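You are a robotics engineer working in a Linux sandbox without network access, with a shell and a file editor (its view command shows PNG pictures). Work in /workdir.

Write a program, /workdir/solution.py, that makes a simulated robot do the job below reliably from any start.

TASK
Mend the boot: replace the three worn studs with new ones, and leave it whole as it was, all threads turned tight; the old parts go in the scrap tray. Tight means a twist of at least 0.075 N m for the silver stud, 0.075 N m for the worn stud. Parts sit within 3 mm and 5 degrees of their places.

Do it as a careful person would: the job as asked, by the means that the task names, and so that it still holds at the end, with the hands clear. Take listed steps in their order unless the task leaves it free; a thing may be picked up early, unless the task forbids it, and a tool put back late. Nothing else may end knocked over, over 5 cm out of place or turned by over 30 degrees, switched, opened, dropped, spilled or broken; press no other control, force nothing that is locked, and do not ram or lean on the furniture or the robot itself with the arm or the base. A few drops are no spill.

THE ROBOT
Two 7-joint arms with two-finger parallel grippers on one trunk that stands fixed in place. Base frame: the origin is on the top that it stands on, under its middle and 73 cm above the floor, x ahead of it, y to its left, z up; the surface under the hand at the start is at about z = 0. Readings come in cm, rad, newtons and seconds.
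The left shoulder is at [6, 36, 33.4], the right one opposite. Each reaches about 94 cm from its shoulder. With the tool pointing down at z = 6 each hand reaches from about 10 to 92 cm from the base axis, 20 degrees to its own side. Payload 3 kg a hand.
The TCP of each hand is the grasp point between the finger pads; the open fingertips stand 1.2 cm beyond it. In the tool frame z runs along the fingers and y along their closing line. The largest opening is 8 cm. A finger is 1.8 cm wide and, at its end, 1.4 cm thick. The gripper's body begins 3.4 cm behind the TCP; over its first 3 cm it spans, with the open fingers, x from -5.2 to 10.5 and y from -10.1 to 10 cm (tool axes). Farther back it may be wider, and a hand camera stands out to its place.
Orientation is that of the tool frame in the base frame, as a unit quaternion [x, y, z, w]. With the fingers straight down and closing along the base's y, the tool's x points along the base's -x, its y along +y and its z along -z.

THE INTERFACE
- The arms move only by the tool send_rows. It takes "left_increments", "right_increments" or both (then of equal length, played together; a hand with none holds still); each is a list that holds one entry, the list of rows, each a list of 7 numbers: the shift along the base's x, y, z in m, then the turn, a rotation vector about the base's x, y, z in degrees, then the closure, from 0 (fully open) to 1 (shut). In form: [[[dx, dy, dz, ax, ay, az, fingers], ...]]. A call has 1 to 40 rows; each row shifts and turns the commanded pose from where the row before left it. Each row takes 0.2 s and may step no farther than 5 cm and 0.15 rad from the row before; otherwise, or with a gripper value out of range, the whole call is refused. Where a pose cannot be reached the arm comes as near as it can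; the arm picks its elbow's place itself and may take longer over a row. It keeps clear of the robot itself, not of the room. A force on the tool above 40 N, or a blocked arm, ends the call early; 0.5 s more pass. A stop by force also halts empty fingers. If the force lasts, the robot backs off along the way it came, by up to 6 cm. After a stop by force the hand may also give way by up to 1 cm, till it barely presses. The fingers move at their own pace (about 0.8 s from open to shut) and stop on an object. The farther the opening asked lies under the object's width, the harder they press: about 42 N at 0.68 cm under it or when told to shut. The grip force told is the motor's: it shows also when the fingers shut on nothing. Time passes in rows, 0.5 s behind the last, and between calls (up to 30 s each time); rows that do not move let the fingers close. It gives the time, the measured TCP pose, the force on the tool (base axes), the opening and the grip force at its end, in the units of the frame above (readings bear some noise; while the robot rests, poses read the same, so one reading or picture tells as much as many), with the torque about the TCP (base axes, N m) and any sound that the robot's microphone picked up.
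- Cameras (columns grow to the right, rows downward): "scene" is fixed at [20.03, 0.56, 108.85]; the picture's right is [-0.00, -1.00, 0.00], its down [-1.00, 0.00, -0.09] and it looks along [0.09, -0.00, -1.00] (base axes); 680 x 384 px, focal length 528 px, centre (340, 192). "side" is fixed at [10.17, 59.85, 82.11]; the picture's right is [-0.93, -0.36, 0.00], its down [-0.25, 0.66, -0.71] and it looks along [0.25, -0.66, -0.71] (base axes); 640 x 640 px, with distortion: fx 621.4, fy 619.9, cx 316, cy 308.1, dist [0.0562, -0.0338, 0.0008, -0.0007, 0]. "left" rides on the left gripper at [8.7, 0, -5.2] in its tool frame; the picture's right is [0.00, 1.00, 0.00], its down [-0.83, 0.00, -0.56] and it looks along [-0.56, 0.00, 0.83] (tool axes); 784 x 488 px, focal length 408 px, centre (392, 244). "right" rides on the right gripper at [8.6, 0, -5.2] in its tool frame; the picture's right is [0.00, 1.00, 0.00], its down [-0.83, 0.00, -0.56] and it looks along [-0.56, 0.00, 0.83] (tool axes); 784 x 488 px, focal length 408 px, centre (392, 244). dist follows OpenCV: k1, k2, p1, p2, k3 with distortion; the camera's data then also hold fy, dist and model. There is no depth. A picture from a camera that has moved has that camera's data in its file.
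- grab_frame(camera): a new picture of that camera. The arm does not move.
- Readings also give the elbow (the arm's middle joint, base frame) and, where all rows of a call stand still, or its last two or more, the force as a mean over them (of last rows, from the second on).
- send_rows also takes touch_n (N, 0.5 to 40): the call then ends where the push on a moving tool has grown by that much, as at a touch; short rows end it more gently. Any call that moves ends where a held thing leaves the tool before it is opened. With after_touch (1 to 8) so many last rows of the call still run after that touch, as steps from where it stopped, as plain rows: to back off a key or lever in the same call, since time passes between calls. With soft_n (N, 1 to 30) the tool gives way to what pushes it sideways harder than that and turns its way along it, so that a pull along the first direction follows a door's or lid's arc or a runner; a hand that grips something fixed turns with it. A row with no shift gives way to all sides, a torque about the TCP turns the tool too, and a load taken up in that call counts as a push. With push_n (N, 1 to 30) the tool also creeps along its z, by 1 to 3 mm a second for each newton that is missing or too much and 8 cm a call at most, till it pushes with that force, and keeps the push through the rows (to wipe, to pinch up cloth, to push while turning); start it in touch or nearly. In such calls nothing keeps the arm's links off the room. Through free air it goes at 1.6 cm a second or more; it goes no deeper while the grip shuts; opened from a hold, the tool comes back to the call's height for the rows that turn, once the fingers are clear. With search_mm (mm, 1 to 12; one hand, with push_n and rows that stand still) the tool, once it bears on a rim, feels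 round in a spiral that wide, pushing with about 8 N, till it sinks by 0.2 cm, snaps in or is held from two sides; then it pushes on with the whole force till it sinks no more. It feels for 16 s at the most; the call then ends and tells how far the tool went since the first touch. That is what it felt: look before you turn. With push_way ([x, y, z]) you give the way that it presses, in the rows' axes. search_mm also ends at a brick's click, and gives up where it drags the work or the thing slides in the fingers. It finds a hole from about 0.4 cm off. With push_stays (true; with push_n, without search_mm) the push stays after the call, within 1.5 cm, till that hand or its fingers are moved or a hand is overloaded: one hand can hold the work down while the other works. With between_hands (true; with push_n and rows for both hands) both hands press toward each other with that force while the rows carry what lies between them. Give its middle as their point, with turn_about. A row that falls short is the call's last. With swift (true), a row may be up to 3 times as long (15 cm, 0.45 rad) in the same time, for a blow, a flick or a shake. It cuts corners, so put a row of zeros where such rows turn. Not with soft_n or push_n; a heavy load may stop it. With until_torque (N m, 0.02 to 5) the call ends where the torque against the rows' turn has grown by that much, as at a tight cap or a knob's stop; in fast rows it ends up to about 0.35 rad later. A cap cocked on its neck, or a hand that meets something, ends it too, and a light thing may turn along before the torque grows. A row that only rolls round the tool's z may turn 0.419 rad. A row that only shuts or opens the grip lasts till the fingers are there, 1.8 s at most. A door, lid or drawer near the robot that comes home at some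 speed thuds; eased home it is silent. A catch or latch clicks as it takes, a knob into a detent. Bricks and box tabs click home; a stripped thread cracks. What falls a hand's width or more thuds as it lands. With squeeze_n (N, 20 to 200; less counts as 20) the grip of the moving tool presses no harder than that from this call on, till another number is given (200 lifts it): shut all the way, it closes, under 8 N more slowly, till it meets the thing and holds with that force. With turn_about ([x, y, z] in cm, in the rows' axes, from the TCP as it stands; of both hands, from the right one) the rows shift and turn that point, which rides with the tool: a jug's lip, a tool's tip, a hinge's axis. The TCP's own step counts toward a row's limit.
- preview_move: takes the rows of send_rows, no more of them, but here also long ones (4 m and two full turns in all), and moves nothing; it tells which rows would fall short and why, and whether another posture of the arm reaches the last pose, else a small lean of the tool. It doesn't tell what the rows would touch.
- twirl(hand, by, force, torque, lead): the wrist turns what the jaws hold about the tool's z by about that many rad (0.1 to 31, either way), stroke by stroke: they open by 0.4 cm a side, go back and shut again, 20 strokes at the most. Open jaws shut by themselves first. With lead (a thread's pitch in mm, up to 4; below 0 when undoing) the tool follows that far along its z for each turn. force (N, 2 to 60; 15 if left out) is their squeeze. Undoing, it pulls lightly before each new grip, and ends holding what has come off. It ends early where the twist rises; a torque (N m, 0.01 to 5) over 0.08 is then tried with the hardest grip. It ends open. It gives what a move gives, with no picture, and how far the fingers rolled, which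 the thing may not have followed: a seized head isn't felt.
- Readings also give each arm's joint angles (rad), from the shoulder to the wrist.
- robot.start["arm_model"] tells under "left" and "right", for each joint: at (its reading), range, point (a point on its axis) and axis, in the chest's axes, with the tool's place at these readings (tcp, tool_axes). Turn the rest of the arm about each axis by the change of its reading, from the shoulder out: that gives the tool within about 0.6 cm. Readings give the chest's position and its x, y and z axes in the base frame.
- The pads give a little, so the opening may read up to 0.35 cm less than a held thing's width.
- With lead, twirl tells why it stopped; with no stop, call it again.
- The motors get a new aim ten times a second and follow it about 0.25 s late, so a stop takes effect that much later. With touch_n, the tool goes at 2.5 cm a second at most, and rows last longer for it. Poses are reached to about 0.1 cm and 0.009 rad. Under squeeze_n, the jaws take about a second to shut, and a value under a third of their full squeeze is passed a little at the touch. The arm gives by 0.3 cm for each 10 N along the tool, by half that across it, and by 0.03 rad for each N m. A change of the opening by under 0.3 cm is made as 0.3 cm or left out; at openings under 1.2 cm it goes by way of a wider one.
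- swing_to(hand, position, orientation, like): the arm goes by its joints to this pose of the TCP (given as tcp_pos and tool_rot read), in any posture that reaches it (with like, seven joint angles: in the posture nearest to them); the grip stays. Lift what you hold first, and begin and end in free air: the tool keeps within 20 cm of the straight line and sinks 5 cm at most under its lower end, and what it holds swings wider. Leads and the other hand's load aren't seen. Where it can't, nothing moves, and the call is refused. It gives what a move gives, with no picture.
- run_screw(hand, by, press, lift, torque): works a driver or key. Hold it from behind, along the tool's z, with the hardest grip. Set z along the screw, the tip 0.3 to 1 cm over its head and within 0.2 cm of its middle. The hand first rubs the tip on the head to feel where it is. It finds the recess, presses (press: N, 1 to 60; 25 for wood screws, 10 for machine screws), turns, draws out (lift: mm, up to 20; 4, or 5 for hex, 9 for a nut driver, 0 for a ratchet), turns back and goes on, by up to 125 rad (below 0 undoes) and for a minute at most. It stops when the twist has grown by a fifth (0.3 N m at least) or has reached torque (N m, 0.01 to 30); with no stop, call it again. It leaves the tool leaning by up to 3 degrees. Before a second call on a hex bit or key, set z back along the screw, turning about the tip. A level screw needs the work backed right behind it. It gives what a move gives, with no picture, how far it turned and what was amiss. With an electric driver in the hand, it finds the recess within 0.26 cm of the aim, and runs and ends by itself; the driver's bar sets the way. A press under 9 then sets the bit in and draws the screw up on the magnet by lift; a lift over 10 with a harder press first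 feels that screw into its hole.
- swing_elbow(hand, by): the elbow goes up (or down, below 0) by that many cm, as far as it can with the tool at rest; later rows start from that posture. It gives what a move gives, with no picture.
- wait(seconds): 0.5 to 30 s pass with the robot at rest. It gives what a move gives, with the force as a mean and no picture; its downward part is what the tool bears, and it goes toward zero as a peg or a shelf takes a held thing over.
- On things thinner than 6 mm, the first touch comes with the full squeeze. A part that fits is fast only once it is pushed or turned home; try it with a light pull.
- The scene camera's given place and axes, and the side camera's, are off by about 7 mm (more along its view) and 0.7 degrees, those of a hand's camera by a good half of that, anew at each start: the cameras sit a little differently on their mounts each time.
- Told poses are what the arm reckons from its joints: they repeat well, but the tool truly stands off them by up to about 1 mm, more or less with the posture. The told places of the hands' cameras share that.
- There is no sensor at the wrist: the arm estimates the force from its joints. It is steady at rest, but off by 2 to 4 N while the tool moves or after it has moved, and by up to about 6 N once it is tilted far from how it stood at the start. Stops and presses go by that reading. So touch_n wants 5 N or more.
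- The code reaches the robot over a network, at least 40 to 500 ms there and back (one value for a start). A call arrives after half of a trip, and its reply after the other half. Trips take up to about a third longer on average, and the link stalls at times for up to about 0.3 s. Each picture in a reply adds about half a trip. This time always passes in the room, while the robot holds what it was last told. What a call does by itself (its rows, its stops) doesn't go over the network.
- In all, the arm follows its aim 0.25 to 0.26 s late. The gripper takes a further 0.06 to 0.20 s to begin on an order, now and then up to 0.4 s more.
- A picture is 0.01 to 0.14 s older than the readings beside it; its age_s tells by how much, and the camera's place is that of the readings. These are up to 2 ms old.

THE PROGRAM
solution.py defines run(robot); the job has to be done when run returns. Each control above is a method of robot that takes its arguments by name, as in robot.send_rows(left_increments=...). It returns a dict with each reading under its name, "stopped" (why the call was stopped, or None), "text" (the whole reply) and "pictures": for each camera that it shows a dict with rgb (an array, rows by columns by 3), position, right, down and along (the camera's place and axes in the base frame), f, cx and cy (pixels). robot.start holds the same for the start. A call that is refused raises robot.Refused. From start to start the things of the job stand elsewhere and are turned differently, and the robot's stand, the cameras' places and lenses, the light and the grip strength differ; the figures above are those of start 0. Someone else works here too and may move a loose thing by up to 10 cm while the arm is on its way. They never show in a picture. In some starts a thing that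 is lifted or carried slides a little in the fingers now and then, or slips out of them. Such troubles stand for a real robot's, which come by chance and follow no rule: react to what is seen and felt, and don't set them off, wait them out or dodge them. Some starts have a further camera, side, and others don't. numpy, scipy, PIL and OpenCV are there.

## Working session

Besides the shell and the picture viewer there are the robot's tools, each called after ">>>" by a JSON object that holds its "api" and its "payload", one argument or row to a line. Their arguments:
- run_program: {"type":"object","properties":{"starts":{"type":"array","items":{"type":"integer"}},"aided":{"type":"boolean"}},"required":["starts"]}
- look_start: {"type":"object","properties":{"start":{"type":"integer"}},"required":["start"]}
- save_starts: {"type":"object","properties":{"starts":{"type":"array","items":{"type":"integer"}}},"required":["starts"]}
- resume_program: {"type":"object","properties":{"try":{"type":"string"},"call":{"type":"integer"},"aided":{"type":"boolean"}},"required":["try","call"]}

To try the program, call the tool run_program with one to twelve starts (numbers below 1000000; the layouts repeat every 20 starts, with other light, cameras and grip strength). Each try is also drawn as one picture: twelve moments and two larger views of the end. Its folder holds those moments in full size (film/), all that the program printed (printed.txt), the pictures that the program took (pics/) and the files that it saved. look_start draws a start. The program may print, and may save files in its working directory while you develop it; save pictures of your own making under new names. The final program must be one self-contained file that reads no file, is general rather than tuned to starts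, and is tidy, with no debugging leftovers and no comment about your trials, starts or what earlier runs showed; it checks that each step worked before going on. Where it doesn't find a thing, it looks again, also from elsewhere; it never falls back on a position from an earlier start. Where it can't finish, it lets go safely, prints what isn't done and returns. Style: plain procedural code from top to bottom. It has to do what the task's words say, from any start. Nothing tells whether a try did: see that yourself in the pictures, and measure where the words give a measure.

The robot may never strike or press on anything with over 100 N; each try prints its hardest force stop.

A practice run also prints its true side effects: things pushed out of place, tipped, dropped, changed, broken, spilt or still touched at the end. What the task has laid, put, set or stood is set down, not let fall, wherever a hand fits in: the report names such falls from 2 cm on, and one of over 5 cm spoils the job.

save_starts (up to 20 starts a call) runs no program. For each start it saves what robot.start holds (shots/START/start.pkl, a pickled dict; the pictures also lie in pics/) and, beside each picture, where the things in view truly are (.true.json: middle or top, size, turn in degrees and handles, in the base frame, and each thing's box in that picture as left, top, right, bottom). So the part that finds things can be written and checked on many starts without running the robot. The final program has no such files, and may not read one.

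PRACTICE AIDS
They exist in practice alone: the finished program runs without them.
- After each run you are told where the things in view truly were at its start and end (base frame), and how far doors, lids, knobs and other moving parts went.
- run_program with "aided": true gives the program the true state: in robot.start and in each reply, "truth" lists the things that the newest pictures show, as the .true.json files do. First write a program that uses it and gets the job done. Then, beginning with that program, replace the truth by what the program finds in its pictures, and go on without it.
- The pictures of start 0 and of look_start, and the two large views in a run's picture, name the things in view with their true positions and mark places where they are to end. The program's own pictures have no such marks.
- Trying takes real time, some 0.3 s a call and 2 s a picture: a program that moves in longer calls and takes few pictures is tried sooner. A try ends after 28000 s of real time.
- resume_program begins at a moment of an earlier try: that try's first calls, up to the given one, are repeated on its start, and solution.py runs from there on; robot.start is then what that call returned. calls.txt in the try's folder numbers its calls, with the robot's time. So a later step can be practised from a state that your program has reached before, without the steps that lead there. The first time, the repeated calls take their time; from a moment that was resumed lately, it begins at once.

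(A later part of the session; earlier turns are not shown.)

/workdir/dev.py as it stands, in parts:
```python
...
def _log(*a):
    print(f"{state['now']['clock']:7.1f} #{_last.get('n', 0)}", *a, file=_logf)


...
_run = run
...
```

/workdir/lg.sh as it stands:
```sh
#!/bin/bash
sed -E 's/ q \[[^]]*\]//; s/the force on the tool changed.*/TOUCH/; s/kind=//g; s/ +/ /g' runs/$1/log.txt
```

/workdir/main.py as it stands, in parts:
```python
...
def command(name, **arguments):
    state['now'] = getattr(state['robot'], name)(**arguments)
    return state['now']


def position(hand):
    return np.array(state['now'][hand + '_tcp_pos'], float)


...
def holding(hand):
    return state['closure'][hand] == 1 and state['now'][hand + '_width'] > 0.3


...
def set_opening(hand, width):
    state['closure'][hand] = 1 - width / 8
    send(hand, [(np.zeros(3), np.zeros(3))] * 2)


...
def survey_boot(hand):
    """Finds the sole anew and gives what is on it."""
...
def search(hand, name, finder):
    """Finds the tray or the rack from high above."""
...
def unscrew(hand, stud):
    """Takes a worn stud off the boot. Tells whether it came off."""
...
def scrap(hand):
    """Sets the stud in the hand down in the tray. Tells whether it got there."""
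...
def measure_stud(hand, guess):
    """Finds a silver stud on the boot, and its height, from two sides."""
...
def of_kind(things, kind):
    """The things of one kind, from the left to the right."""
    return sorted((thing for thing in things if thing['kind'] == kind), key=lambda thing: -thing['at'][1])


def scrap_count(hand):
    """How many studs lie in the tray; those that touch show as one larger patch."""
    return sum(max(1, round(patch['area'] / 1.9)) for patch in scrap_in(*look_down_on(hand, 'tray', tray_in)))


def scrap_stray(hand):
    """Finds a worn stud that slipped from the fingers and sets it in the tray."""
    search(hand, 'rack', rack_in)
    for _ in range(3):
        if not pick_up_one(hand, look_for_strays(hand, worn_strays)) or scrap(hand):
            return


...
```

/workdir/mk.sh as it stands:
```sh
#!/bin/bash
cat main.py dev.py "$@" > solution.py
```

>>> {"api": "run_program", "payload": {
  "starts": [54,55,56,58,60,61],
  "aided": true
}}

```text
start 54: the program ran to its end; ended at 870 s after 214 calls; force stops 0; side effects: none; picture: runs/018_start54/film.png
truly, at the start (base frame, cm): silver stud middle [32.4, 4.3, 17.3], turned -90.0 degrees; silver stud middle [27.0, -29.0, 3.0], turned -90.0 degrees; silver stud middle [33.0, -29.0, 3.0], turned -90.0 degrees; silver stud middle [37.5, -8.3, 17.3], turned -90.0 degrees; silver stud middle [32.3, -14.1, 17.3], turned -90.0 degrees; silver stud middle [39.0, -29.0, 3.0], turned -90.0 degrees; worn stud middle [36.7, 4.3, 17.0], turned -90.0 degrees; worn stud middle [31.6, -8.3, 17.0], turned -90.0 degrees; worn stud middle [37.4, -14.1, 17.0], turned -90.0 degrees; scrap tray top [32.0, 19.5, 1.6], turned -90.0 degrees; football boot leaflet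 middle [62.7, -3.5, 13.3], turned -91.0 degrees; mounted football boot middle [34.5, -5.4, 9.0], turned -90.0 degrees; red work board middle [35.0, -5.5, 1.2], turned -90.0 degrees
truly, at the end (base frame, cm): silver stud middle [32.3, 4.3, 17.3], turned -90.0 degrees; silver stud middle [27.0, -29.0, 3.0], turned -90.0 degrees; silver stud middle [33.0, -29.0, 3.0], turned -90.0 degrees; silver stud middle [37.5, -8.3, 17.3], turned -90.0 degrees; silver stud middle [32.3, -14.1, 17.3], turned -90.0 degrees; silver stud middle [39.0, -29.0, 3.0], turned -90.0 degrees; worn stud middle [31.8, 20.2, 2.5], turned 73.0 degrees; worn stud middle [34.0, 19.0, 2.4], turned -66.0 degrees; worn stud middle [29.2, 21.5, 2.5], turned 75.0 degrees; scrap tray top [32.0, 19.5, 1.6], turned -90.0 degrees
end 870.3 cpu 34

start 55: the program ran to its end; ended at 922 s after 210 calls; force stops 0; side effects: none; picture: runs/018_start55/film.png
truly, at the start (base frame, cm): silver stud middle [32.4, 4.3, 17.3], turned -90.0 degrees; silver stud middle [27.0, -29.0, 3.0], turned -90.0 degrees; silver stud middle [33.0, -29.0, 3.0], turned -90.0 degrees; silver stud middle [37.5, -8.3, 17.3], turned -90.0 degrees; silver stud middle [32.3, -14.1, 17.3], turned -90.0 degrees; worn stud middle [36.7, 4.3, 17.0], turned -90.0 degrees; worn stud middle [31.6, -8.3, 17.0], turned -90.0 degrees; worn stud middle [37.4, -14.1, 17.0], turned -90.0 degrees; scrap tray top [32.0, 19.5, 1.6], turned -90.0 degrees; mounted football boot middle [34.5, -5.4, 9.0], turned -90.0 degrees; football boot leaflet middle [63.6, -4.2, 13.3], turned -90.0 degrees
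truly, at the end (base frame, cm): silver stud middle [32.3, 4.3, 17.3], turned -90.0 degrees; silver stud middle [33.0, -29.0, 3.0], turned -90.0 degrees; silver stud middle [37.4, -8.3, 17.3], turned -90.0 degrees; silver stud middle [32.2, -14.1, 17.3], turned -90.0 degrees; worn stud middle [32.6, 21.1, 2.4], turned 10.0 degrees; worn stud middle [34.2, 19.0, 2.4], turned 116.0 degrees; worn stud middle [29.5, 21.6, 2.5], turned 22.0 degrees; scrap tray top [32.0, 19.5, 1.6], turned -90.0 degrees
end 921.7 cpu 37

start 56: the program ran to its end; ended at 1031 s after 254 calls; force stops 0; side effects: none; picture: runs/018_start56/film.png
truly, at the start (base frame, cm): silver stud middle [32.4, 4.3, 17.3], turned -90.0 degrees; silver stud middle [27.0, -29.0, 3.0], turned -90.0 degrees; silver stud middle [33.0, -29.0, 3.0], turned -90.0 degrees; silver stud middle [37.5, -8.3, 17.3], turned -90.0 degrees; silver stud middle [32.3, -14.1, 17.3], turned -90.0 degrees; silver stud middle [39.0, -29.0, 3.0], turned -90.0 degrees; worn stud middle [36.7, 4.3, 17.0], turned -90.0 degrees; worn stud middle [31.6, -8.3, 17.0], turned -90.0 degrees; worn stud middle [37.4, -14.1, 17.0], turned -90.0 degrees; scrap tray top [32.0, 19.5, 1.6], turned -90.0 degrees; football boot leaflet middle [63.1, 0.4, 13.3], turned -87.0 degrees; mounted football boot middle [34.5, -5.4, 9.0], turned -90.0 degrees
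truly, at the end (base frame, cm): silver stud middle [32.3, 4.3, 17.3], turned -90.0 degrees; silver stud middle [27.0, -29.0, 3.0], turned -90.0 degrees; silver stud middle [33.0, -29.0, 3.0], turned -90.0 degrees; silver stud middle [37.5, -8.3, 17.3], turned -90.0 degrees; silver stud middle [32.3, -14.1, 17.3], turned -90.0 degrees; silver stud middle [39.0, -29.0, 3.0], turned -90.0 degrees; worn stud middle [30.0, 17.8, 2.5], turned -122.0 degrees; worn stud middle [31.9, 19.3, 2.5], turned 150.0 degrees; worn stud middle [34.4, 21.6, 2.5], turned 1.0 degrees; scrap tray top [32.0, 19.6, 1.6], turned -90.0 degrees
end 1031.1 cpu 33

start 58: the program ran to its end; ended at 854 s after 201 calls; force stops 0; side effects: none; picture: runs/018_start58/film.png
truly, at the start (base frame, cm): silver stud middle [32.4, 9.3, 17.3], turned -90.0 degrees; silver stud middle [27.0, -24.0, 3.0], turned -90.0 degrees; silver stud middle [33.0, -24.0, 3.0], turned -90.0 degrees; silver stud middle [37.5, -3.3, 17.3], turned -90.0 degrees; silver stud middle [32.3, -9.1, 17.3], turned -90.0 degrees; silver stud middle [39.0, -24.0, 3.0], turned -90.0 degrees; worn stud middle [36.7, 9.3, 17.0], turned -90.0 degrees; worn stud middle [31.6, -3.3, 17.0], turned -90.0 degrees; worn stud middle [37.4, -9.1, 17.0], turned -90.0 degrees; scrap tray top [32.0, 24.5, 1.6], turned -90.0 degrees; mounted football boot middle [34.5, -0.4, 9.0], turned -90.0 degrees; football boot leaflet middle [62.7, -1.4, 13.3], turned -92.0 degrees; scrap tray middle [32.0, 24.5, 2.5], turned -90.0 degrees
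truly, at the end (base frame, cm): silver stud middle [32.3, 9.3, 17.3], turned -90.0 degrees; silver stud middle [27.0, -24.0, 3.0], turned -90.0 degrees; silver stud middle [33.0, -24.0, 3.0], turned -90.0 degrees; silver stud middle [37.5, -3.3, 17.3], turned -90.0 degrees; silver stud middle [32.3, -9.1, 17.3], turned -90.0 degrees; silver stud middle [39.0, -24.0, 3.0], turned -90.0 degrees; worn stud middle [31.5, 25.1, 2.5], turned -149.0 degrees; worn stud middle [29.4, 22.7, 2.4], turned 170.0 degrees; worn stud middle [34.2, 27.0, 2.4], turned 102.0 degrees; scrap tray top [32.0, 24.7, 1.6], turned -90.0 degrees
end 853.9 cpu 35

start 60: the program ran to its end; ended at 890 s after 209 calls; force stops 0; side effects: worn stud was dropped, not set down; picture: runs/018_start60/film.png
truly, at the start (base frame, cm): silver stud middle [32.4, 9.3, 17.3], turned -90.0 degrees; silver stud middle [27.0, -24.0, 3.0], turned -90.0 degrees; silver stud middle [33.0, -24.0, 3.0], turned -90.0 degrees; silver stud middle [37.5, -3.3, 17.3], turned -90.0 degrees; silver stud middle [32.3, -9.1, 17.3], turned -90.0 degrees; silver stud middle [39.0, -24.0, 3.0], turned -90.0 degrees; worn stud middle [36.7, 9.3, 17.0], turned -90.0 degrees; worn stud middle [31.6, -3.3, 17.0], turned -90.0 degrees; worn stud middle [37.4, -9.1, 17.0], turned -90.0 degrees; scrap tray top [32.0, 24.5, 1.6], turned -90.0 degrees; football boot leaflet middle [62.1, -0.3, 13.3], turned -90.0 degrees; mounted football boot middle [34.5, -0.4, 9.0], turned -90.0 degrees
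truly, at the end (base frame, cm): silver stud middle [32.3, 9.3, 17.3], turned -90.0 degrees; silver stud middle [27.0, -24.0, 3.0], turned -90.0 degrees; silver stud middle [33.0, -24.0, 3.0], turned -90.0 degrees; silver stud middle [37.5, -3.3, 17.3], turned -90.0 degrees; silver stud middle [32.3, -9.1, 17.3], turned -90.0 degrees; silver stud middle [39.0, -24.0, 3.0], turned -90.0 degrees; worn stud middle [31.6, 25.1, 2.4], turned -120.0 degrees; worn stud middle [34.8, 29.2, 2.5], turned 118.0 degrees; worn stud middle [51.4, -2.4, 0.9], turned -11.0 degrees; scrap tray top [32.0, 24.9, 1.6], turned -89.0 degrees
end 890.0 cpu 36

start 61: the program ran to its end; ended at 922 s after 221 calls; force stops 0; side effects: worn stud was dropped, not set down; picture: runs/018_start61/film.png
truly, at the start (base frame, cm): silver stud middle [32.4, 4.3, 17.3], turned -90.0 degrees; silver stud middle [27.0, -29.0, 3.0], turned -90.0 degrees; silver stud middle [33.0, -29.0, 3.0], turned -90.0 degrees; silver stud middle [37.5, -8.3, 17.3], turned -90.0 degrees; silver stud middle [32.3, -14.1, 17.3], turned -90.0 degrees; silver stud middle [39.0, -29.0, 3.0], turned -90.0 degrees; worn stud middle [36.7, 4.3, 17.0], turned -90.0 degrees; worn stud middle [31.6, -8.3, 17.0], turned -90.0 degrees; worn stud middle [37.4, -14.1, 17.0], turned -90.0 degrees; scrap tray top [32.0, 19.5, 1.6], turned -90.0 degrees; football boot leaflet middle [63.3, -6.2, 13.3], turned -87.0 degrees; mounted football boot middle [34.5, -5.4, 9.0], turned -90.0 degrees; scrap tray middle [32.0, 19.5, 2.5], turned -90.0 degrees
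truly, at the end (base frame, cm): silver stud middle [32.3, 4.3, 17.3], turned -90.0 degrees; silver stud middle [27.0, -29.0, 3.0], turned -90.0 degrees; silver stud middle [33.0, -29.0, 3.0], turned -90.0 degrees; silver stud middle [37.5, -8.3, 17.3], turned -90.0 degrees; silver stud middle [32.3, -14.1, 17.3], turned -90.0 degrees; silver stud middle [39.0, -29.0, 3.0], turned -90.0 degrees; worn stud middle [31.6, 19.8, 2.5], turned -170.0 degrees; worn stud middle [34.3, 19.0, 2.4], turned -70.0 degrees; worn stud middle [-5.4, 7.2, 0.9], turned 73.0 degrees; scrap tray top [32.0, 19.5, 1.6], turned -90.0 degrees
GiveUp one of them is lost
end 922.2 cpu 36
```

```bash
cd /workdir; for s in 54 55 56 58 60 61; do echo == $s; ./lg.sh 018_start$s | grep -E "SLIP|<< lift|>> lift|<< scrap " | sed -E 's/^ ?[0-9.]+ //; s/turn=0 lies=True score=[0-9.]+//; s/\[right \{worn at=//; s/usable=[A-Za-z]+//; s/ heel [0-9.]+//; s/<< lift -> \{.*/OK/; s/<< scrap -> False//; s/#[0-9]+ //' | tr '\n' ' '; echo; done; for r in 018_start5{4,5,6,8} 018_start6{0,1}; do ./lg.sh $r | grep "scrap_in" | tail -1 | sed -E 's/at=\[[^]]*\]//g'| cut -c1-150; done
```

```text
== 54
SLIP right [35.92 13.3 24.18]  >> lift [35.35 10.88 2.4 ] } 250.00 -24] OK << scrap -> True SLIP right [32.72 12.1 24.14]  >> lift [32.29 12.15 2.4 ] } 270.00 -15] OK << scrap -> True SLIP right [33.09 -0.04 24.17]  >> lift [32.69 0.1 17.48] } 180.00 0] OK << scrap -> True 
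== 55
SLIP right [32.75 11.07 24.22]  >> lift [32.79 12.43 2.4 ] } 270.00 -8] OK << scrap -> True SLIP right [35.61 11.35 24.13]  >> lift [35.35 11.36 2.4 ] } 260.00 -20] OK << scrap -> True SLIP right [29.82 -8.95 24.23]  >> lift [ 22.01 -13.29 2.4 ] } 0.00 0] OK << scrap -> True 
== 56
SLIP right [33.38 11.84 24.2 ]  >> lift [42.1 9.36 2.4 ] } 220.00 0] << lift -> None >> lift [41.85 9.27 2.4 ] } 210.00 0] << lift -> None SLIP right [32.14 11.17 24.14]  >> lift [30.16 13.01 2.4 ] } 270.00 -8] OK << scrap -> True SLIP right [33.32 -1.83 24.1 ]  >> lift [33.07 -1.88 17.49] } 180.00 0] OK << scrap -> True >> lift [42.03 9.32 2.4 ] } 220.00 0] OK << scrap -> True 
== 58
SLIP right [33.89 17.55 24.1 ]  >> lift [33.66 17.78 2.4 ] } 270.00 -8] OK << scrap -> True SLIP right [35.6 17.93 24.19]  >> lift [35.59 18.1 2.4 ] } 270.00 -8] OK << scrap -> True SLIP right [36.37 -6.33 24.19]  >> lift [36.33 -5.64 17.49] } 90.00 0] OK << scrap -> True 
== 60
SLIP right [35.69 17.28 24.17]  >> lift [34.73 17.92 2.4 ] } 270.00 -8] << lift -> None >> lift [35.43 17.43 2.4 ] } 260.00 -8] OK << scrap -> True SLIP right [34.42 16.73 24.2 ]  >> lift [34.2 16.65 2.4 ] } 270.00 -20] OK << scrap -> True SLIP right [36.92 0.72 24.18]  
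== 61
SLIP right [35.8 13.25 24.08]  >> lift [32.17 11.99 2.4 ] } 270.00 -15] OK << scrap -> True SLIP right [32.55 12. 24.24]  >> lift [31.94 12.18 2.4 ] } 270.00 -15] OK << scrap -> True SLIP right [32.47 -6.93 24.2 ]  
 864.0 #212 = scrap_in [{area=159.49 }] -> [{area=2.77 } {area=2.46 } {area=1.98 }]
 915.0 #208 = scrap_in [{area=153.63 }] -> [{area=2.29 } {area=2.23 } {area=2.17 }]
 1025.5 #252 = scrap_in [{area=162.68 }] -> [{area=2.17 } {area=2.09 } {area=1.98 }]
 847.8 #199 = scrap_in [{area=158.22 }] -> [{area=1.98 } {area=1.82 } {area=1.77 }]
 883.5 #207 = scrap_in [{area=153.66 }] -> [{area=3.10 } {area=1.81 }]
 915.8 #219 = scrap_in [{area=157.61 }] -> [{area=2.06 } {area=2.05 }]
```

```bash
cd /workdir && ./lg.sh 018_start56 | awk '/>> lift/{c++} c>=1&&c<=1' | head -22 | cut -c1-190; for r in runs/01[0-3]_start*; do sed -E 's/at=\[[^]]*\]//g' $r/log.txt 2>/dev/null| grep "= scrap_in" | tail -1 | sed -E 's/.*->//; s/[{}]|area=| +\]|\[//g' | tr -s ' '; done | tr '\n' '|'
```

```text
 276.3 #63 >> lift [right {worn at=[42.1 9.36 2.4 ] turn=0 lies=True score=0.52} 220.00 0]
 277.6 #64 . send_ r 2 [42.1, 9.38, 7.72] F [1.0, -0.4, -0.5] w 3.3 
 278.4 #65 . send_ r 1 [42.47, 9.37, 5.87] F [1.3, -0.5, 0.0] w 3.3 
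 279.4 #66 . send_ r 1 [[touch_n 10]] [42.53, 9.41, 4.91] F [-0.2, -1.3, 0.3] w 3.3 
 285.8 #67 . send_ r 40 [[touch_n 6]] [42.67, 9.66, 4.17] F [0.4, -1.2, 1.3] w 3.3 stopped in row 25 (right hand): the arm was blocked (forearm on something outside); the co 
 285.8 #67 = straddle [right [42.5 9.36 1.6 ] 220.00 1.90 0] -> True
 286.6 #68 . send_ r 1 [42.11, 9.15, 4.33] F [1.3, -0.8, 0.0] w 3.3 
 288.1 #69 . send_ r 2 [42.11, 9.16, 4.32] F [1.2, -0.8, 0.1] w 0.0 
 289.5 #70 . send_ r 2 [42.11, 9.16, 4.32] F [1.2, -0.8, 0.1] w 2.82 
 291.6 #71 . send_ r 7 [42.11, 9.05, 24.21] F [1.3, -0.2, 0.1] w 2.82 
 291.6 #71 << lift -> None
 291.6 #71 << pick_up -> None
 298.6 #72 . send_ r 32 [35.08, -18.06, 39.87] F [0.0, -1.1, 0.0] w 2.82 
 299.4 #73 . send_ r 1 [34.98, -18.06, 40.02] F [-0.1, -0.7, -0.2] w 2.82 
 299.4 #74 PIC right
 299.4 #74 = worn_strays [] -> []
 302.5 #75 . send_ r 10 [34.98, 18.09, 40.02] F [0.3, -1.9, -0.4] w 2.82 
 299.4 #75 TRUTH [('scrap ', [32.0, 19.5, 2.5], 0, -90.0)]
 302.5 #76 PIC right
 302.5 #76 = worn_strays [] -> [{worn at=[41.82 9.24 2.4 ] turn=0 lies=True score=0.61}]
 302.5 #76 >> pick_up [right {worn at=[41.82 9.24 2.4 ] turn=0 lies=True score=0.61}]
 303.8 #77 . send_ r 2 [34.99, 18.07, 40.01] F [0.6, -2.2, -0.5] w 2.82 
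 2.64 2.28 2.16 ]| 2.03 2.02 1.90 ]| 1.83 1.81 1.74 ]| 1.57 1.53 1.52 ]| 1.99 1.97 1.97 ]| 1.95 1.83 1.79 ]| 2.20 2.02 1.87 ]| 2.20 1.94 1.85 ]| 2.23 2.14 1.90 ]| 1.96 1.89 1.85 ]| 2.53 2.13 1.99 ]| 2.15 1.97 1.88 ]| 2.21 ]| 2.02 ]| 1.85 ]| 1.77 ]| 1.66 ]| 1.68 ]| 1.78 ]| 2.08 ]| 2.13 ]| ]|
```

```bash
cd /workdir && python - <<'EOF'
s=open('main.py').read()
a="max(1, round(patch['area'] / 1.9))"
assert a in s
s=s.replace(a,"max(1, int(patch['area'] / 1.7))")
open('main.py','w').write(s)
EOF
cp main.py tmp/main_v5.py; awk 'length>120' main.py; cat > tmp/exp6.py <<'EOF'


# two new studs by the left hand, each with an emulated slip; the right hand frees two sockets
_rng = [None]
_send, _lift = send, lift
_left = {}
_fresh = [False]
_take = take_new_stud


def take_new_stud(hand):
    _fresh[0] = True
    return _take(hand)


def lift(hand, *a):
    r = _lift(hand, *a)
    if r and _fresh[0]:
        _fresh[0] = False
        _left[hand] = _rng[0].uniform(1, 20) if _rng[0].uniform() < 0.4 else _rng[0].uniform(20, 60)
        _log('ARMED', hand, _left[hand])
    return r


def send(hand, steps, **options):
    if hand in _left and holding(hand):
        lengths = np.cumsum([np.linalg.norm(s[0]) for s in steps])
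        if lengths[-1] > _left[hand]:
            k = int(np.searchsorted(lengths, _left[hand])); part = 1 - (lengths[k] - _left.pop(hand)) / np.linalg.norm(steps[k][0])
            _send(hand, steps[:k] + [(steps[k][0] * part, np.array(steps[k][1]) * part)], **options)
            set_opening(hand, 2.1); command('wait', seconds=2); set_opening(hand, 0)
            _log('SLIP', hand, position(hand))
            return True
        _left[hand] -= lengths[-1]
    return _send(hand, steps, **options)


def remove_worn_studs(hand):
    search(hand, 'tray', tray_in)
    for _ in range(3):
        worn = of_kind(survey_boot(hand), 'worn')[0]
        if unscrew(hand, worn):
            worn['kind'] = 'socket'
            if not scrap(hand):
                scrap_stray(hand)


def tighten(hand, place):
    stud = measure_stud(hand, place)
    _log('STARTED', stud and stud['at'])


def check_studs(hand):
    pass


def dev_run(robot):
    _rng[0] = np.random.default_rng(int(robot.start['pictures']['left']['rgb'].sum() % 100000))
    _run(robot)
EOF
./mk.sh tmp/exp6.py
```

```text
(no output)
```

>>> {"api": "run_program", "payload": {
  "starts": [62,63,64,65,66,67,68,69],
  "aided": true
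}}

```text
start 62: the program ran to its end; ended at 1539 s after 328 calls; force stops 0; side effects: none; picture: runs/019_start62/film.png
truly, at the start (base frame, cm): silver stud middle [32.4, 9.3, 17.3], turned -90.0 degrees; silver stud middle [27.0, -24.0, 3.0], turned -90.0 degrees; silver stud middle [33.0, -24.0, 3.0], turned -90.0 degrees; silver stud middle [37.5, -3.3, 17.3], turned -90.0 degrees; silver stud middle [32.3, -9.1, 17.3], turned -90.0 degrees; silver stud middle [39.0, -24.0, 3.0], turned -90.0 degrees; worn stud middle [36.7, 9.3, 17.0], turned -90.0 degrees; worn stud middle [31.6, -3.3, 17.0], turned -90.0 degrees; worn stud middle [37.4, -9.1, 17.0], turned -90.0 degrees; scrap tray top [32.0, 24.5, 1.6], turned -90.0 degrees; football boot leaflet middle [63.3, 6.2, 13.3], turned -89.0 degrees; scrap tray middle [32.0, 24.5, 2.5], turned -90.0 degrees; mounted football boot middle [34.5, -0.4, 9.0], turned -90.0 degrees
truly, at the end (base frame, cm): silver stud middle [32.3, 9.3, 17.3], turned -90.0 degrees; silver stud middle [31.6, -3.3, 17.9], turned -45.0 degrees; silver stud middle [36.6, 9.3, 17.9], turned -150.0 degrees; silver stud middle [37.5, -3.3, 17.3], turned -90.0 degrees; silver stud middle [32.3, -9.1, 17.3], turned -90.0 degrees; silver stud middle [37.4, -9.1, 17.9], turned -105.0 degrees; worn stud middle [33.2, 25.0, 2.5], turned -75.0 degrees; worn stud middle [29.7, 23.4, 2.5], turned -150.0 degrees; worn stud middle [29.3, 26.9, 2.5], turned -15.0 degrees; scrap tray top [32.0, 24.5, 1.6], turned -90.0 degrees
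end 1539.1 cpu 435

start 63: the program ran to its end; ended at 1409 s after 330 calls; force stops 0; side effects: none; picture: runs/019_start63/film.png
truly, at the start (base frame, cm): silver stud middle [32.4, 4.3, 17.3], turned -90.0 degrees; silver stud middle [33.0, -29.0, 3.0], turned -90.0 degrees; silver stud middle [37.5, -8.3, 17.3], turned -90.0 degrees; silver stud middle [32.3, -14.1, 17.3], turned -90.0 degrees; silver stud middle [39.0, -29.0, 3.0], turned -90.0 degrees; worn stud middle [36.7, 4.3, 17.0], turned -90.0 degrees; worn stud middle [31.6, -8.3, 17.0], turned -90.0 degrees; worn stud middle [37.4, -14.1, 17.0], turned -90.0 degrees; scrap tray top [32.0, 19.5, 1.6], turned -90.0 degrees; football boot leaflet middle [62.3, -7.0, 13.3], turned -89.0 degrees; mounted football boot middle [34.5, -5.4, 9.0], turned -90.0 degrees
truly, at the end (base frame, cm): silver stud middle [32.3, 4.3, 17.3], turned -90.0 degrees; silver stud middle [36.6, 4.3, 17.9], turned 0.0 degrees; silver stud middle [31.6, -8.3, 17.9], turned -165.0 degrees; silver stud middle [37.5, -8.3, 17.3], turned -90.0 degrees; silver stud middle [32.3, -14.1, 17.3], turned -90.0 degrees; silver stud middle [37.4, -14.1, 17.9], turned -105.0 degrees; worn stud middle [32.8, 19.9, 2.5], turned -75.0 degrees; worn stud middle [29.5, 18.3, 2.5], turned -150.0 degrees; worn stud middle [34.9, 18.5, 2.5], turned -15.0 degrees; scrap tray top [32.0, 19.5, 1.6], turned -90.0 degrees
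end 1409.1 cpu 271

start 64: the program ran to its end; ended at 1630 s after 359 calls; force stops 0; side effects: none; picture: runs/019_start64/film.png
truly, at the start (base frame, cm): silver stud middle [32.4, 4.3, 17.3], turned -90.0 degrees; silver stud middle [27.0, -29.0, 3.0], turned -90.0 degrees; silver stud middle [33.0, -29.0, 3.0], turned -90.0 degrees; silver stud middle [37.5, -8.3, 17.3], turned -90.0 degrees; silver stud middle [32.3, -14.1, 17.3], turned -90.0 degrees; silver stud middle [39.0, -29.0, 3.0], turned -90.0 degrees; worn stud middle [36.7, 4.3, 17.0], turned -90.0 degrees; worn stud middle [31.6, -8.3, 17.0], turned -90.0 degrees; worn stud middle [37.4, -14.1, 17.0], turned -90.0 degrees; scrap tray top [32.0, 19.5, 1.6], turned -90.0 degrees; football boot leaflet middle [62.9, -11.9, 13.3], turned -88.0 degrees; mounted football boot middle [34.5, -5.4, 9.0], turned -90.0 degrees
truly, at the end (base frame, cm): silver stud middle [32.3, 4.3, 17.3], turned -90.0 degrees; silver stud middle [36.6, 4.3, 17.9], turned -90.0 degrees; silver stud middle [37.4, -14.1, 17.9], turned -165.0 degrees; silver stud middle [37.5, -8.3, 17.3], turned -90.0 degrees; silver stud middle [32.3, -14.1, 17.3], turned -90.0 degrees; silver stud middle [31.6, -8.3, 17.9], turned -105.0 degrees; worn stud middle [31.7, 19.7, 2.5], turned -150.0 degrees; worn stud middle [34.4, 21.9, 2.5], turned -150.0 degrees; worn stud middle [29.9, 18.0, 2.5], turned -90.0 degrees; scrap tray top [32.0, 19.5, 1.6], turned -90.0 degrees
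end 1629.9 cpu 533

start 65: the program ran to its end; ended at 1626 s after 401 calls; force stops 0; side effects: none; picture: runs/019_start65/film.png
truly, at the start (base frame, cm): silver stud middle [32.4, 4.3, 17.3], turned -90.0 degrees; silver stud middle [27.0, -29.0, 3.0], turned -90.0 degrees; silver stud middle [33.0, -29.0, 3.0], turned -90.0 degrees; silver stud middle [37.5, -8.3, 17.3], turned -90.0 degrees; silver stud middle [32.3, -14.1, 17.3], turned -90.0 degrees; silver stud middle [39.0, -29.0, 3.0], turned -90.0 degrees; worn stud middle [36.7, 4.3, 17.0], turned -90.0 degrees; worn stud middle [31.6, -8.3, 17.0], turned -90.0 degrees; worn stud middle [37.4, -14.1, 17.0], turned -90.0 degrees; scrap tray top [32.0, 19.5, 1.6], turned -90.0 degrees; football boot leaflet middle [63.5, -1.0, 13.3], turned -88.0 degrees; mounted football boot middle [34.5, -5.4, 9.0], turned -90.0 degrees
truly, at the end (base frame, cm): silver stud middle [32.4, 4.3, 17.3], turned -90.0 degrees; silver stud middle [36.7, 4.3, 17.9], turned -120.0 degrees; silver stud middle [31.6, -8.3, 17.9], turned 171.0 degrees; silver stud middle [37.5, -8.3, 17.3], turned -90.0 degrees; silver stud middle [32.3, -14.1, 17.3], turned -90.0 degrees; silver stud middle [37.4, -14.1, 17.9], turned 15.0 degrees; worn stud middle [31.9, 19.9, 2.5], turned -75.0 degrees; worn stud middle [29.5, 18.2, 2.5], turned -150.0 degrees; worn stud middle [34.3, 18.5, 2.5], turned -15.0 degrees; scrap tray top [32.0, 19.5, 1.6], turned -90.0 degrees
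end 1626.3 cpu 315

start 66: the program ran to its end; ended at 1949 s after 510 calls; force stops 0; side effects: none; picture: runs/019_start66/film.png
truly, at the start (base frame, cm): silver stud middle [32.4, 4.3, 17.3], turned -90.0 degrees; silver stud middle [27.0, -29.0, 3.0], turned -90.0 degrees; silver stud middle [33.0, -29.0, 3.0], turned -90.0 degrees; silver stud middle [37.5, -8.3, 17.3], turned -90.0 degrees; silver stud middle [32.3, -14.1, 17.3], turned -90.0 degrees; silver stud middle [39.0, -29.0, 3.0], turned -90.0 degrees; worn stud middle [36.7, 4.3, 17.0], turned -90.0 degrees; worn stud middle [31.6, -8.3, 17.0], turned -90.0 degrees; worn stud middle [37.4, -14.1, 17.0], turned -90.0 degrees; scrap tray top [32.0, 19.5, 1.6], turned -90.0 degrees; football boot leaflet middle [62.9, -4.2, 13.3], turned -87.0 degrees; mounted football boot middle [34.5, -5.4, 9.0], turned -90.0 degrees; scrap tray middle [32.0, 19.5, 2.5], turned -90.0 degrees; red work board middle [35.0, -5.5, 1.2], turned -90.0 degrees
truly, at the end (base frame, cm): silver stud middle [32.3, 4.3, 17.3], turned -90.0 degrees; silver stud middle [36.6, 4.3, 17.9], turned -91.0 degrees; silver stud middle [31.6, -8.3, 17.9], turned -75.0 degrees; silver stud middle [37.5, -8.3, 17.3], turned -90.0 degrees; silver stud middle [32.3, -14.1, 17.3], turned -90.0 degrees; silver stud middle [37.4, -14.1, 17.9], turned 164.0 degrees; worn stud middle [32.3, 20.0, 2.5], turned -150.0 degrees; worn stud middle [30.3, 18.0, 2.5], turned -150.0 degrees; worn stud middle [34.7, 21.9, 2.5], turned -90.0 degrees; scrap tray top [32.0, 19.5, 1.6], turned -90.0 degrees
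end 1948.6 cpu 569

start 67: the program ran to its end; ended at 1443 s after 348 calls; force stops 0; side effects: none; picture: runs/019_start67/film.png
truly, at the start (base frame, cm): silver stud middle [32.3, 4.3, 17.3], turned -90.0 degrees; silver stud middle [27.0, -29.0, 3.0], turned -90.0 degrees; silver stud middle [33.0, -29.0, 3.0], turned -90.0 degrees; silver stud middle [37.5, -8.3, 17.3], turned -90.0 degrees; silver stud middle [32.3, -14.1, 17.3], turned -90.0 degrees; silver stud middle [39.0, -29.0, 3.0], turned -90.0 degrees; worn stud middle [36.6, 4.3, 17.0], turned -90.0 degrees; worn stud middle [31.6, -8.3, 17.0], turned -90.0 degrees; worn stud middle [37.4, -14.1, 17.0], turned -90.0 degrees; scrap tray top [32.0, 19.5, 1.6], turned -90.0 degrees; mounted football boot middle [34.5, -5.4, 9.0], turned -90.0 degrees; football boot leaflet middle [62.8, -2.4, 13.3], turned -89.0 degrees
truly, at the end (base frame, cm): silver stud middle [32.3, 4.3, 17.3], turned -90.0 degrees; silver stud middle [36.6, 4.3, 17.9], turned -88.0 degrees; silver stud middle [31.5, -8.3, 17.9], turned -166.0 degrees; silver stud middle [37.4, -8.3, 17.3], turned -90.0 degrees; silver stud middle [32.2, -14.1, 17.3], turned -90.0 degrees; silver stud middle [37.3, -14.1, 17.9], turned -61.0 degrees; worn stud middle [32.8, 19.9, 2.5], turned -75.0 degrees; worn stud middle [29.7, 18.4, 2.5], turned -150.0 degrees; worn stud middle [34.6, 18.0, 2.5], turned -15.0 degrees; scrap tray top [32.0, 19.5, 1.6], turned -90.0 degrees
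end 1443.3 cpu 319

start 68: the program ran to its end; ended at 1920 s after 442 calls; force stops 0; side effects: none; picture: runs/019_start68/film.png
truly, at the start (base frame, cm): silver stud middle [32.4, 4.3, 17.3], turned -90.0 degrees; silver stud middle [27.0, -29.0, 3.0], turned -90.0 degrees; silver stud middle [33.0, -29.0, 3.0], turned -90.0 degrees; silver stud middle [37.5, -8.3, 17.3], turned -90.0 degrees; silver stud middle [32.3, -14.1, 17.3], turned -90.0 degrees; silver stud middle [39.0, -29.0, 3.0], turned -90.0 degrees; worn stud middle [36.7, 4.3, 17.0], turned -90.0 degrees; worn stud middle [31.6, -8.3, 17.0], turned -90.0 degrees; worn stud middle [37.4, -14.1, 17.0], turned -90.0 degrees; scrap tray top [32.0, 19.5, 1.6], turned -90.0 degrees; football boot leaflet middle [63.7, -9.5, 13.3], turned -89.0 degrees; mounted football boot middle [34.5, -5.4, 9.0], turned -90.0 degrees
truly, at the end (base frame, cm): silver stud middle [32.3, 4.3, 17.3], turned -90.0 degrees; silver stud middle [36.6, 4.3, 17.9], turned -91.0 degrees; silver stud middle [31.4, -8.3, 17.9], turned -166.0 degrees; silver stud middle [37.3, -8.4, 17.3], turned -90.0 degrees; silver stud middle [32.1, -14.1, 17.3], turned -90.0 degrees; silver stud middle [37.2, -14.2, 17.9], turned -15.0 degrees; worn stud middle [32.3, 20.0, 2.5], turned -150.0 degrees; worn stud middle [30.3, 17.9, 2.5], turned -150.0 degrees; worn stud middle [34.7, 21.9, 2.5], turned -89.0 degrees; scrap tray top [32.0, 19.5, 1.6], turned -90.0 degrees
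end 1919.4 cpu 548

start 69: the program ran to its end; ended at 1412 s after 341 calls; force stops 0; side effects: none; picture: runs/019_start69/film.png
truly, at the start (base frame, cm): silver stud middle [32.4, 4.3, 17.3], turned -90.0 degrees; silver stud middle [27.0, -29.0, 3.0], turned -90.0 degrees; silver stud middle [33.0, -29.0, 3.0], turned -90.0 degrees; silver stud middle [37.5, -8.3, 17.3], turned -90.0 degrees; silver stud middle [32.3, -14.1, 17.3], turned -90.0 degrees; silver stud middle [39.0, -29.0, 3.0], turned -90.0 degrees; worn stud middle [36.7, 4.3, 17.0], turned -90.0 degrees; worn stud middle [31.6, -8.3, 17.0], turned -90.0 degrees; worn stud middle [37.4, -14.1, 17.0], turned -90.0 degrees; scrap tray top [32.0, 19.5, 1.6], turned -90.0 degrees; football boot leaflet middle [62.8, -2.2, 13.3], turned -88.0 degrees; mounted football boot middle [34.5, -5.4, 9.0], turned -90.0 degrees; scrap tray middle [32.0, 19.5, 2.5], turned -90.0 degrees
truly, at the end (base frame, cm): silver stud middle [32.3, 4.3, 17.3], turned -90.0 degrees; silver stud middle [36.6, 4.3, 17.9], turned -89.0 degrees; silver stud middle [31.6, -8.3, 17.9], turned -165.0 degrees; silver stud middle [37.5, -8.3, 17.3], turned -90.0 degrees; silver stud middle [32.3, -14.1, 17.3], turned -90.0 degrees; silver stud middle [37.4, -14.1, 17.9], turned -115.0 degrees; worn stud middle [32.3, 19.9, 2.5], turned -75.0 degrees; worn stud middle [29.7, 18.3, 2.5], turned -150.0 degrees; worn stud middle [34.9, 18.4, 2.5], turned -15.0 degrees; scrap tray top [32.0, 19.5, 1.6], turned -90.0 degrees
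end 1412.3 cpu 297
```

```bash
cd /workdir && diff tmp/main_v4.py main.py | grep '^>' | cut -c3- | head -150; python - <<'EOF'
import ast,re
s=open('/workdir/main.py').read(); t=ast.parse(s)
names=[n.name for n in t.body if isinstance(n,ast.FunctionDef)]+[x.id for n in t.body if isinstance(n,ast.Assign) for tg in n.targets for x in ast.walk(tg) if isinstance(x,ast.Name)]
print('unused',[n for n in names if len(re.findall(r'\b'+n+r'\b',s))<2], len(s.split('\n')))
EOF
cp main.py solution.py
```

```text
STRAY_RANGE = 20                # how far from the boot a lost stud is looked for
SHORTEST_REACH = 26             # nearer to its shoulder an arm is too cramped to work
LEANS = (0, -8, -15, -20, -24)  # pitches at which the camera clears a flat surface
def from_shoulder(hand, point):
    return np.array([point[0] - 6, point[1] - 36 * SIDE[hand]])


    x, y = from_shoulder(hand, point)
    return np.degrees(np.arctan2(y, x)) - 45 * SIDE[hand]
def handy_yaws(hand, point, pitch=0, yaws=range(0, 360, 15), winding=130):
    """The yaws for which the wrist need not wind farther, those first that suit it and keep the hand off the boot."""
    return sorted((yaw for yaw in wound if abs(yaw - middle) < winding),
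                  key=lambda yaw: abs(yaw - middle) / 100 - min(hand_room(point, yaw, pitch), 3))
def sight_loose(picture, spot, reach):
    """Fits a new stud near a spot on the ground: it lies there, or stands on its tip or in the rack."""
    stands = sight(picture, 'new', spot + (0 if racked else SHANK) * UP, reach)
    lies = sight(picture, 'new', spot + HALF_WIDTH * UP, reach + 0.6, lying, (0, 360))
def ground_under(picture, pixel):
    """The spot on the sole, or else on the table, where a stud that shows at this pixel would lie."""
    spot = unproject(picture, pixel, state['sole_z'] + HALF_WIDTH)
    return (spot if inside(state['sole'], spot) > 0.3 else unproject(picture, pixel, LOW)) - HALF_WIDTH * UP


def may_be_stray(spot):
    return inside(state['sole'], spot) > -STRAY_RANGE and apart(spot, settled_studs())


def worn_strays(picture):
    """The brown lumps that lie about. A worn stud is as long as it is wide, so it counts as lying in any pose."""
    tones, strays = colours(picture), []
    for patch in patches(picture, tones['brown'] & ~tones['yellow'], LOW):
        spot = ground_under(picture, cv2.minAreaRect(patch['contour'])[0])
        outline = unproject(picture, patch['contour'][:, 0], spot[2] + HALF_WIDTH)[:, :2].astype(np.float32)
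        narrow, long = sorted(cv2.minAreaRect(outline)[1])
        if (0.9 < narrow and long < 2.6 and cv2.contourArea(outline) > 1.1 and may_be_stray(spot)
                and all(inside(holder, spot) < 0.3 for holder in state['outlines'].values())):
            strays.append({'kind': 'worn', 'at': spot + [-HEX_HEIGHT / 2, 0, HALF_WIDTH], 'turn': 0, 'lies': True,
                           'ground': spot[2], 'eye': patch['eye'], 'score': cv2.contourArea(outline) / long ** 2})
    return strays


def new_strays(picture):
    """The new studs that fit where something stands out, on the board and on the robot's side of it."""
    smooth = cv2.GaussianBlur(picture['rgb'], (0, 0), 1.0)
    oddness = cv2.GaussianBlur(np.minimum(np.linalg.norm(excess, axis=2), 0.6), (0, 0), 4)
    pixels = np.argwhere(near & (oddness == cv2.dilate(oddness, np.ones((17, 17)))) & (oddness > 0.35))[:, ::-1]
    spots = filter(may_be_stray, (ground_under(picture, pixel) for pixel in pixels))
    fits = (sight_loose(picture, spot, 0.6) for spot in spots)
    return [fit for fit in fits if fit and fit['score'] > 0.52 and may_be_stray(fit['at'])]
        yaw = handy_yaws(hand, state[name])[0]
def look_for_strays(hand, finder):
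    """Yields what may be studs that slipped from the fingers, the likeliest of each view first."""
        yield from sorted(finder(picture), key=lambda stray: -stray['score'])[:2]
def grip(hand, narrowest=1.3, widest=1.9):
    return narrowest < state['now'][hand + '_width'] < widest
        yaw = handy_yaws(hand, tray['at'])[0]
def grip_point(stud, yaw, pitch):
    """The point on the ground over which the TCP has to be for the fingers to take a loose stud by its hexagon."""
    axis = (lying if stud['lies'] else upright)(stud['turn'])[:, 2]
    return np.array([*(stud['at'] + HEX_HEIGHT / 2 * axis - pointing(yaw, pitch))[:2], stud['ground']])


def picking_poses(hand, stud):
    """The yaws and pitches for taking a loose stud: square to it if there is room, else with the least lean."""
    if not stud or np.linalg.norm(from_shoulder(hand, stud['at'])) < SHORTEST_REACH:
        return []
    choices = [(0, 180 if stud['lies'] else 60, 130, 0.7), *((lean, 10, 165, 0.2) for lean in LEANS),
               (LEANS[-1], 10, 165, -0.4)]
    for pitch, step, winding, margin in choices:
        yaws = handy_yaws(hand, stud['at'], pitch, stud['turn'] + np.arange(0, 360, step), winding)
        poses = [(yaw, pitch) for yaw in yaws if finger_room(stud, yaw) > needed
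                 and hand_room(grip_point(stud, yaw, pitch) + finger_depth(pitch) * UP, yaw, pitch) > margin]
        if poses:
            return poses
    return []
    if straddle(hand, grip_point(stud, yaw, pitch), yaw, 1.9, pitch):
        x, y, _ = grip_point(dict(stud, at=place), yaw, pitch)
        move(hand, (x, y, touch + TIP_GAP + (0 if stud['lies'] else raised)), yaw, pitch)
        if grip(hand, 1.3 if stud['kind'] == 'new' else 0.8, 2.6) and not resists(hand):
    """Takes a loose stud from above; a new one gets a close look first. Gives the grasp, or None."""
    poses = picking_poses(hand, stud)
        if not poses:
        view = poses[0]
        hover, spot = stud['at'] - HOVER * pointing(*view), np.array([*stud['at'][:2], stud['ground']])
        travel(hand, [*hover[:2], travel_height()], *view)
        if not move(hand, hover, *view, touch_n=10):
            break
        if stud['kind'] == 'new':
            stud = sight_loose(snap(hand), spot, 1.2)
        poses = picking_poses(hand, stud)
        for pose in poses:
            if np.abs(np.subtract(pose, view)).max() < 21:
                return lift(hand, stud, *pose)
        stud = sight_loose(snap(hand), spot, 1.5)
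        poses = [(facing, END_ON)] if end_on else picking_poses(hand, stud)
        grasp = poses and lift(hand, stud, *poses[0]) or grasp
    yaw = handy_yaws(hand, socket['at'] + 2 * UP, pitch)[0]
    return sum(max(1, int(patch['area'] / 1.7)) for patch in scrap_in(*look_down_on(hand, 'tray', tray_in)))
        if not pick_up_one(hand, look_for_strays(hand, worn_strays)) or scrap(hand):
        grasp = pick_up_one(hand, look_for_strays(hand, new_strays))
            grasp = pick_up_one(hand, look_for_strays(hand, new_strays))
unused ['run'] 1033
```

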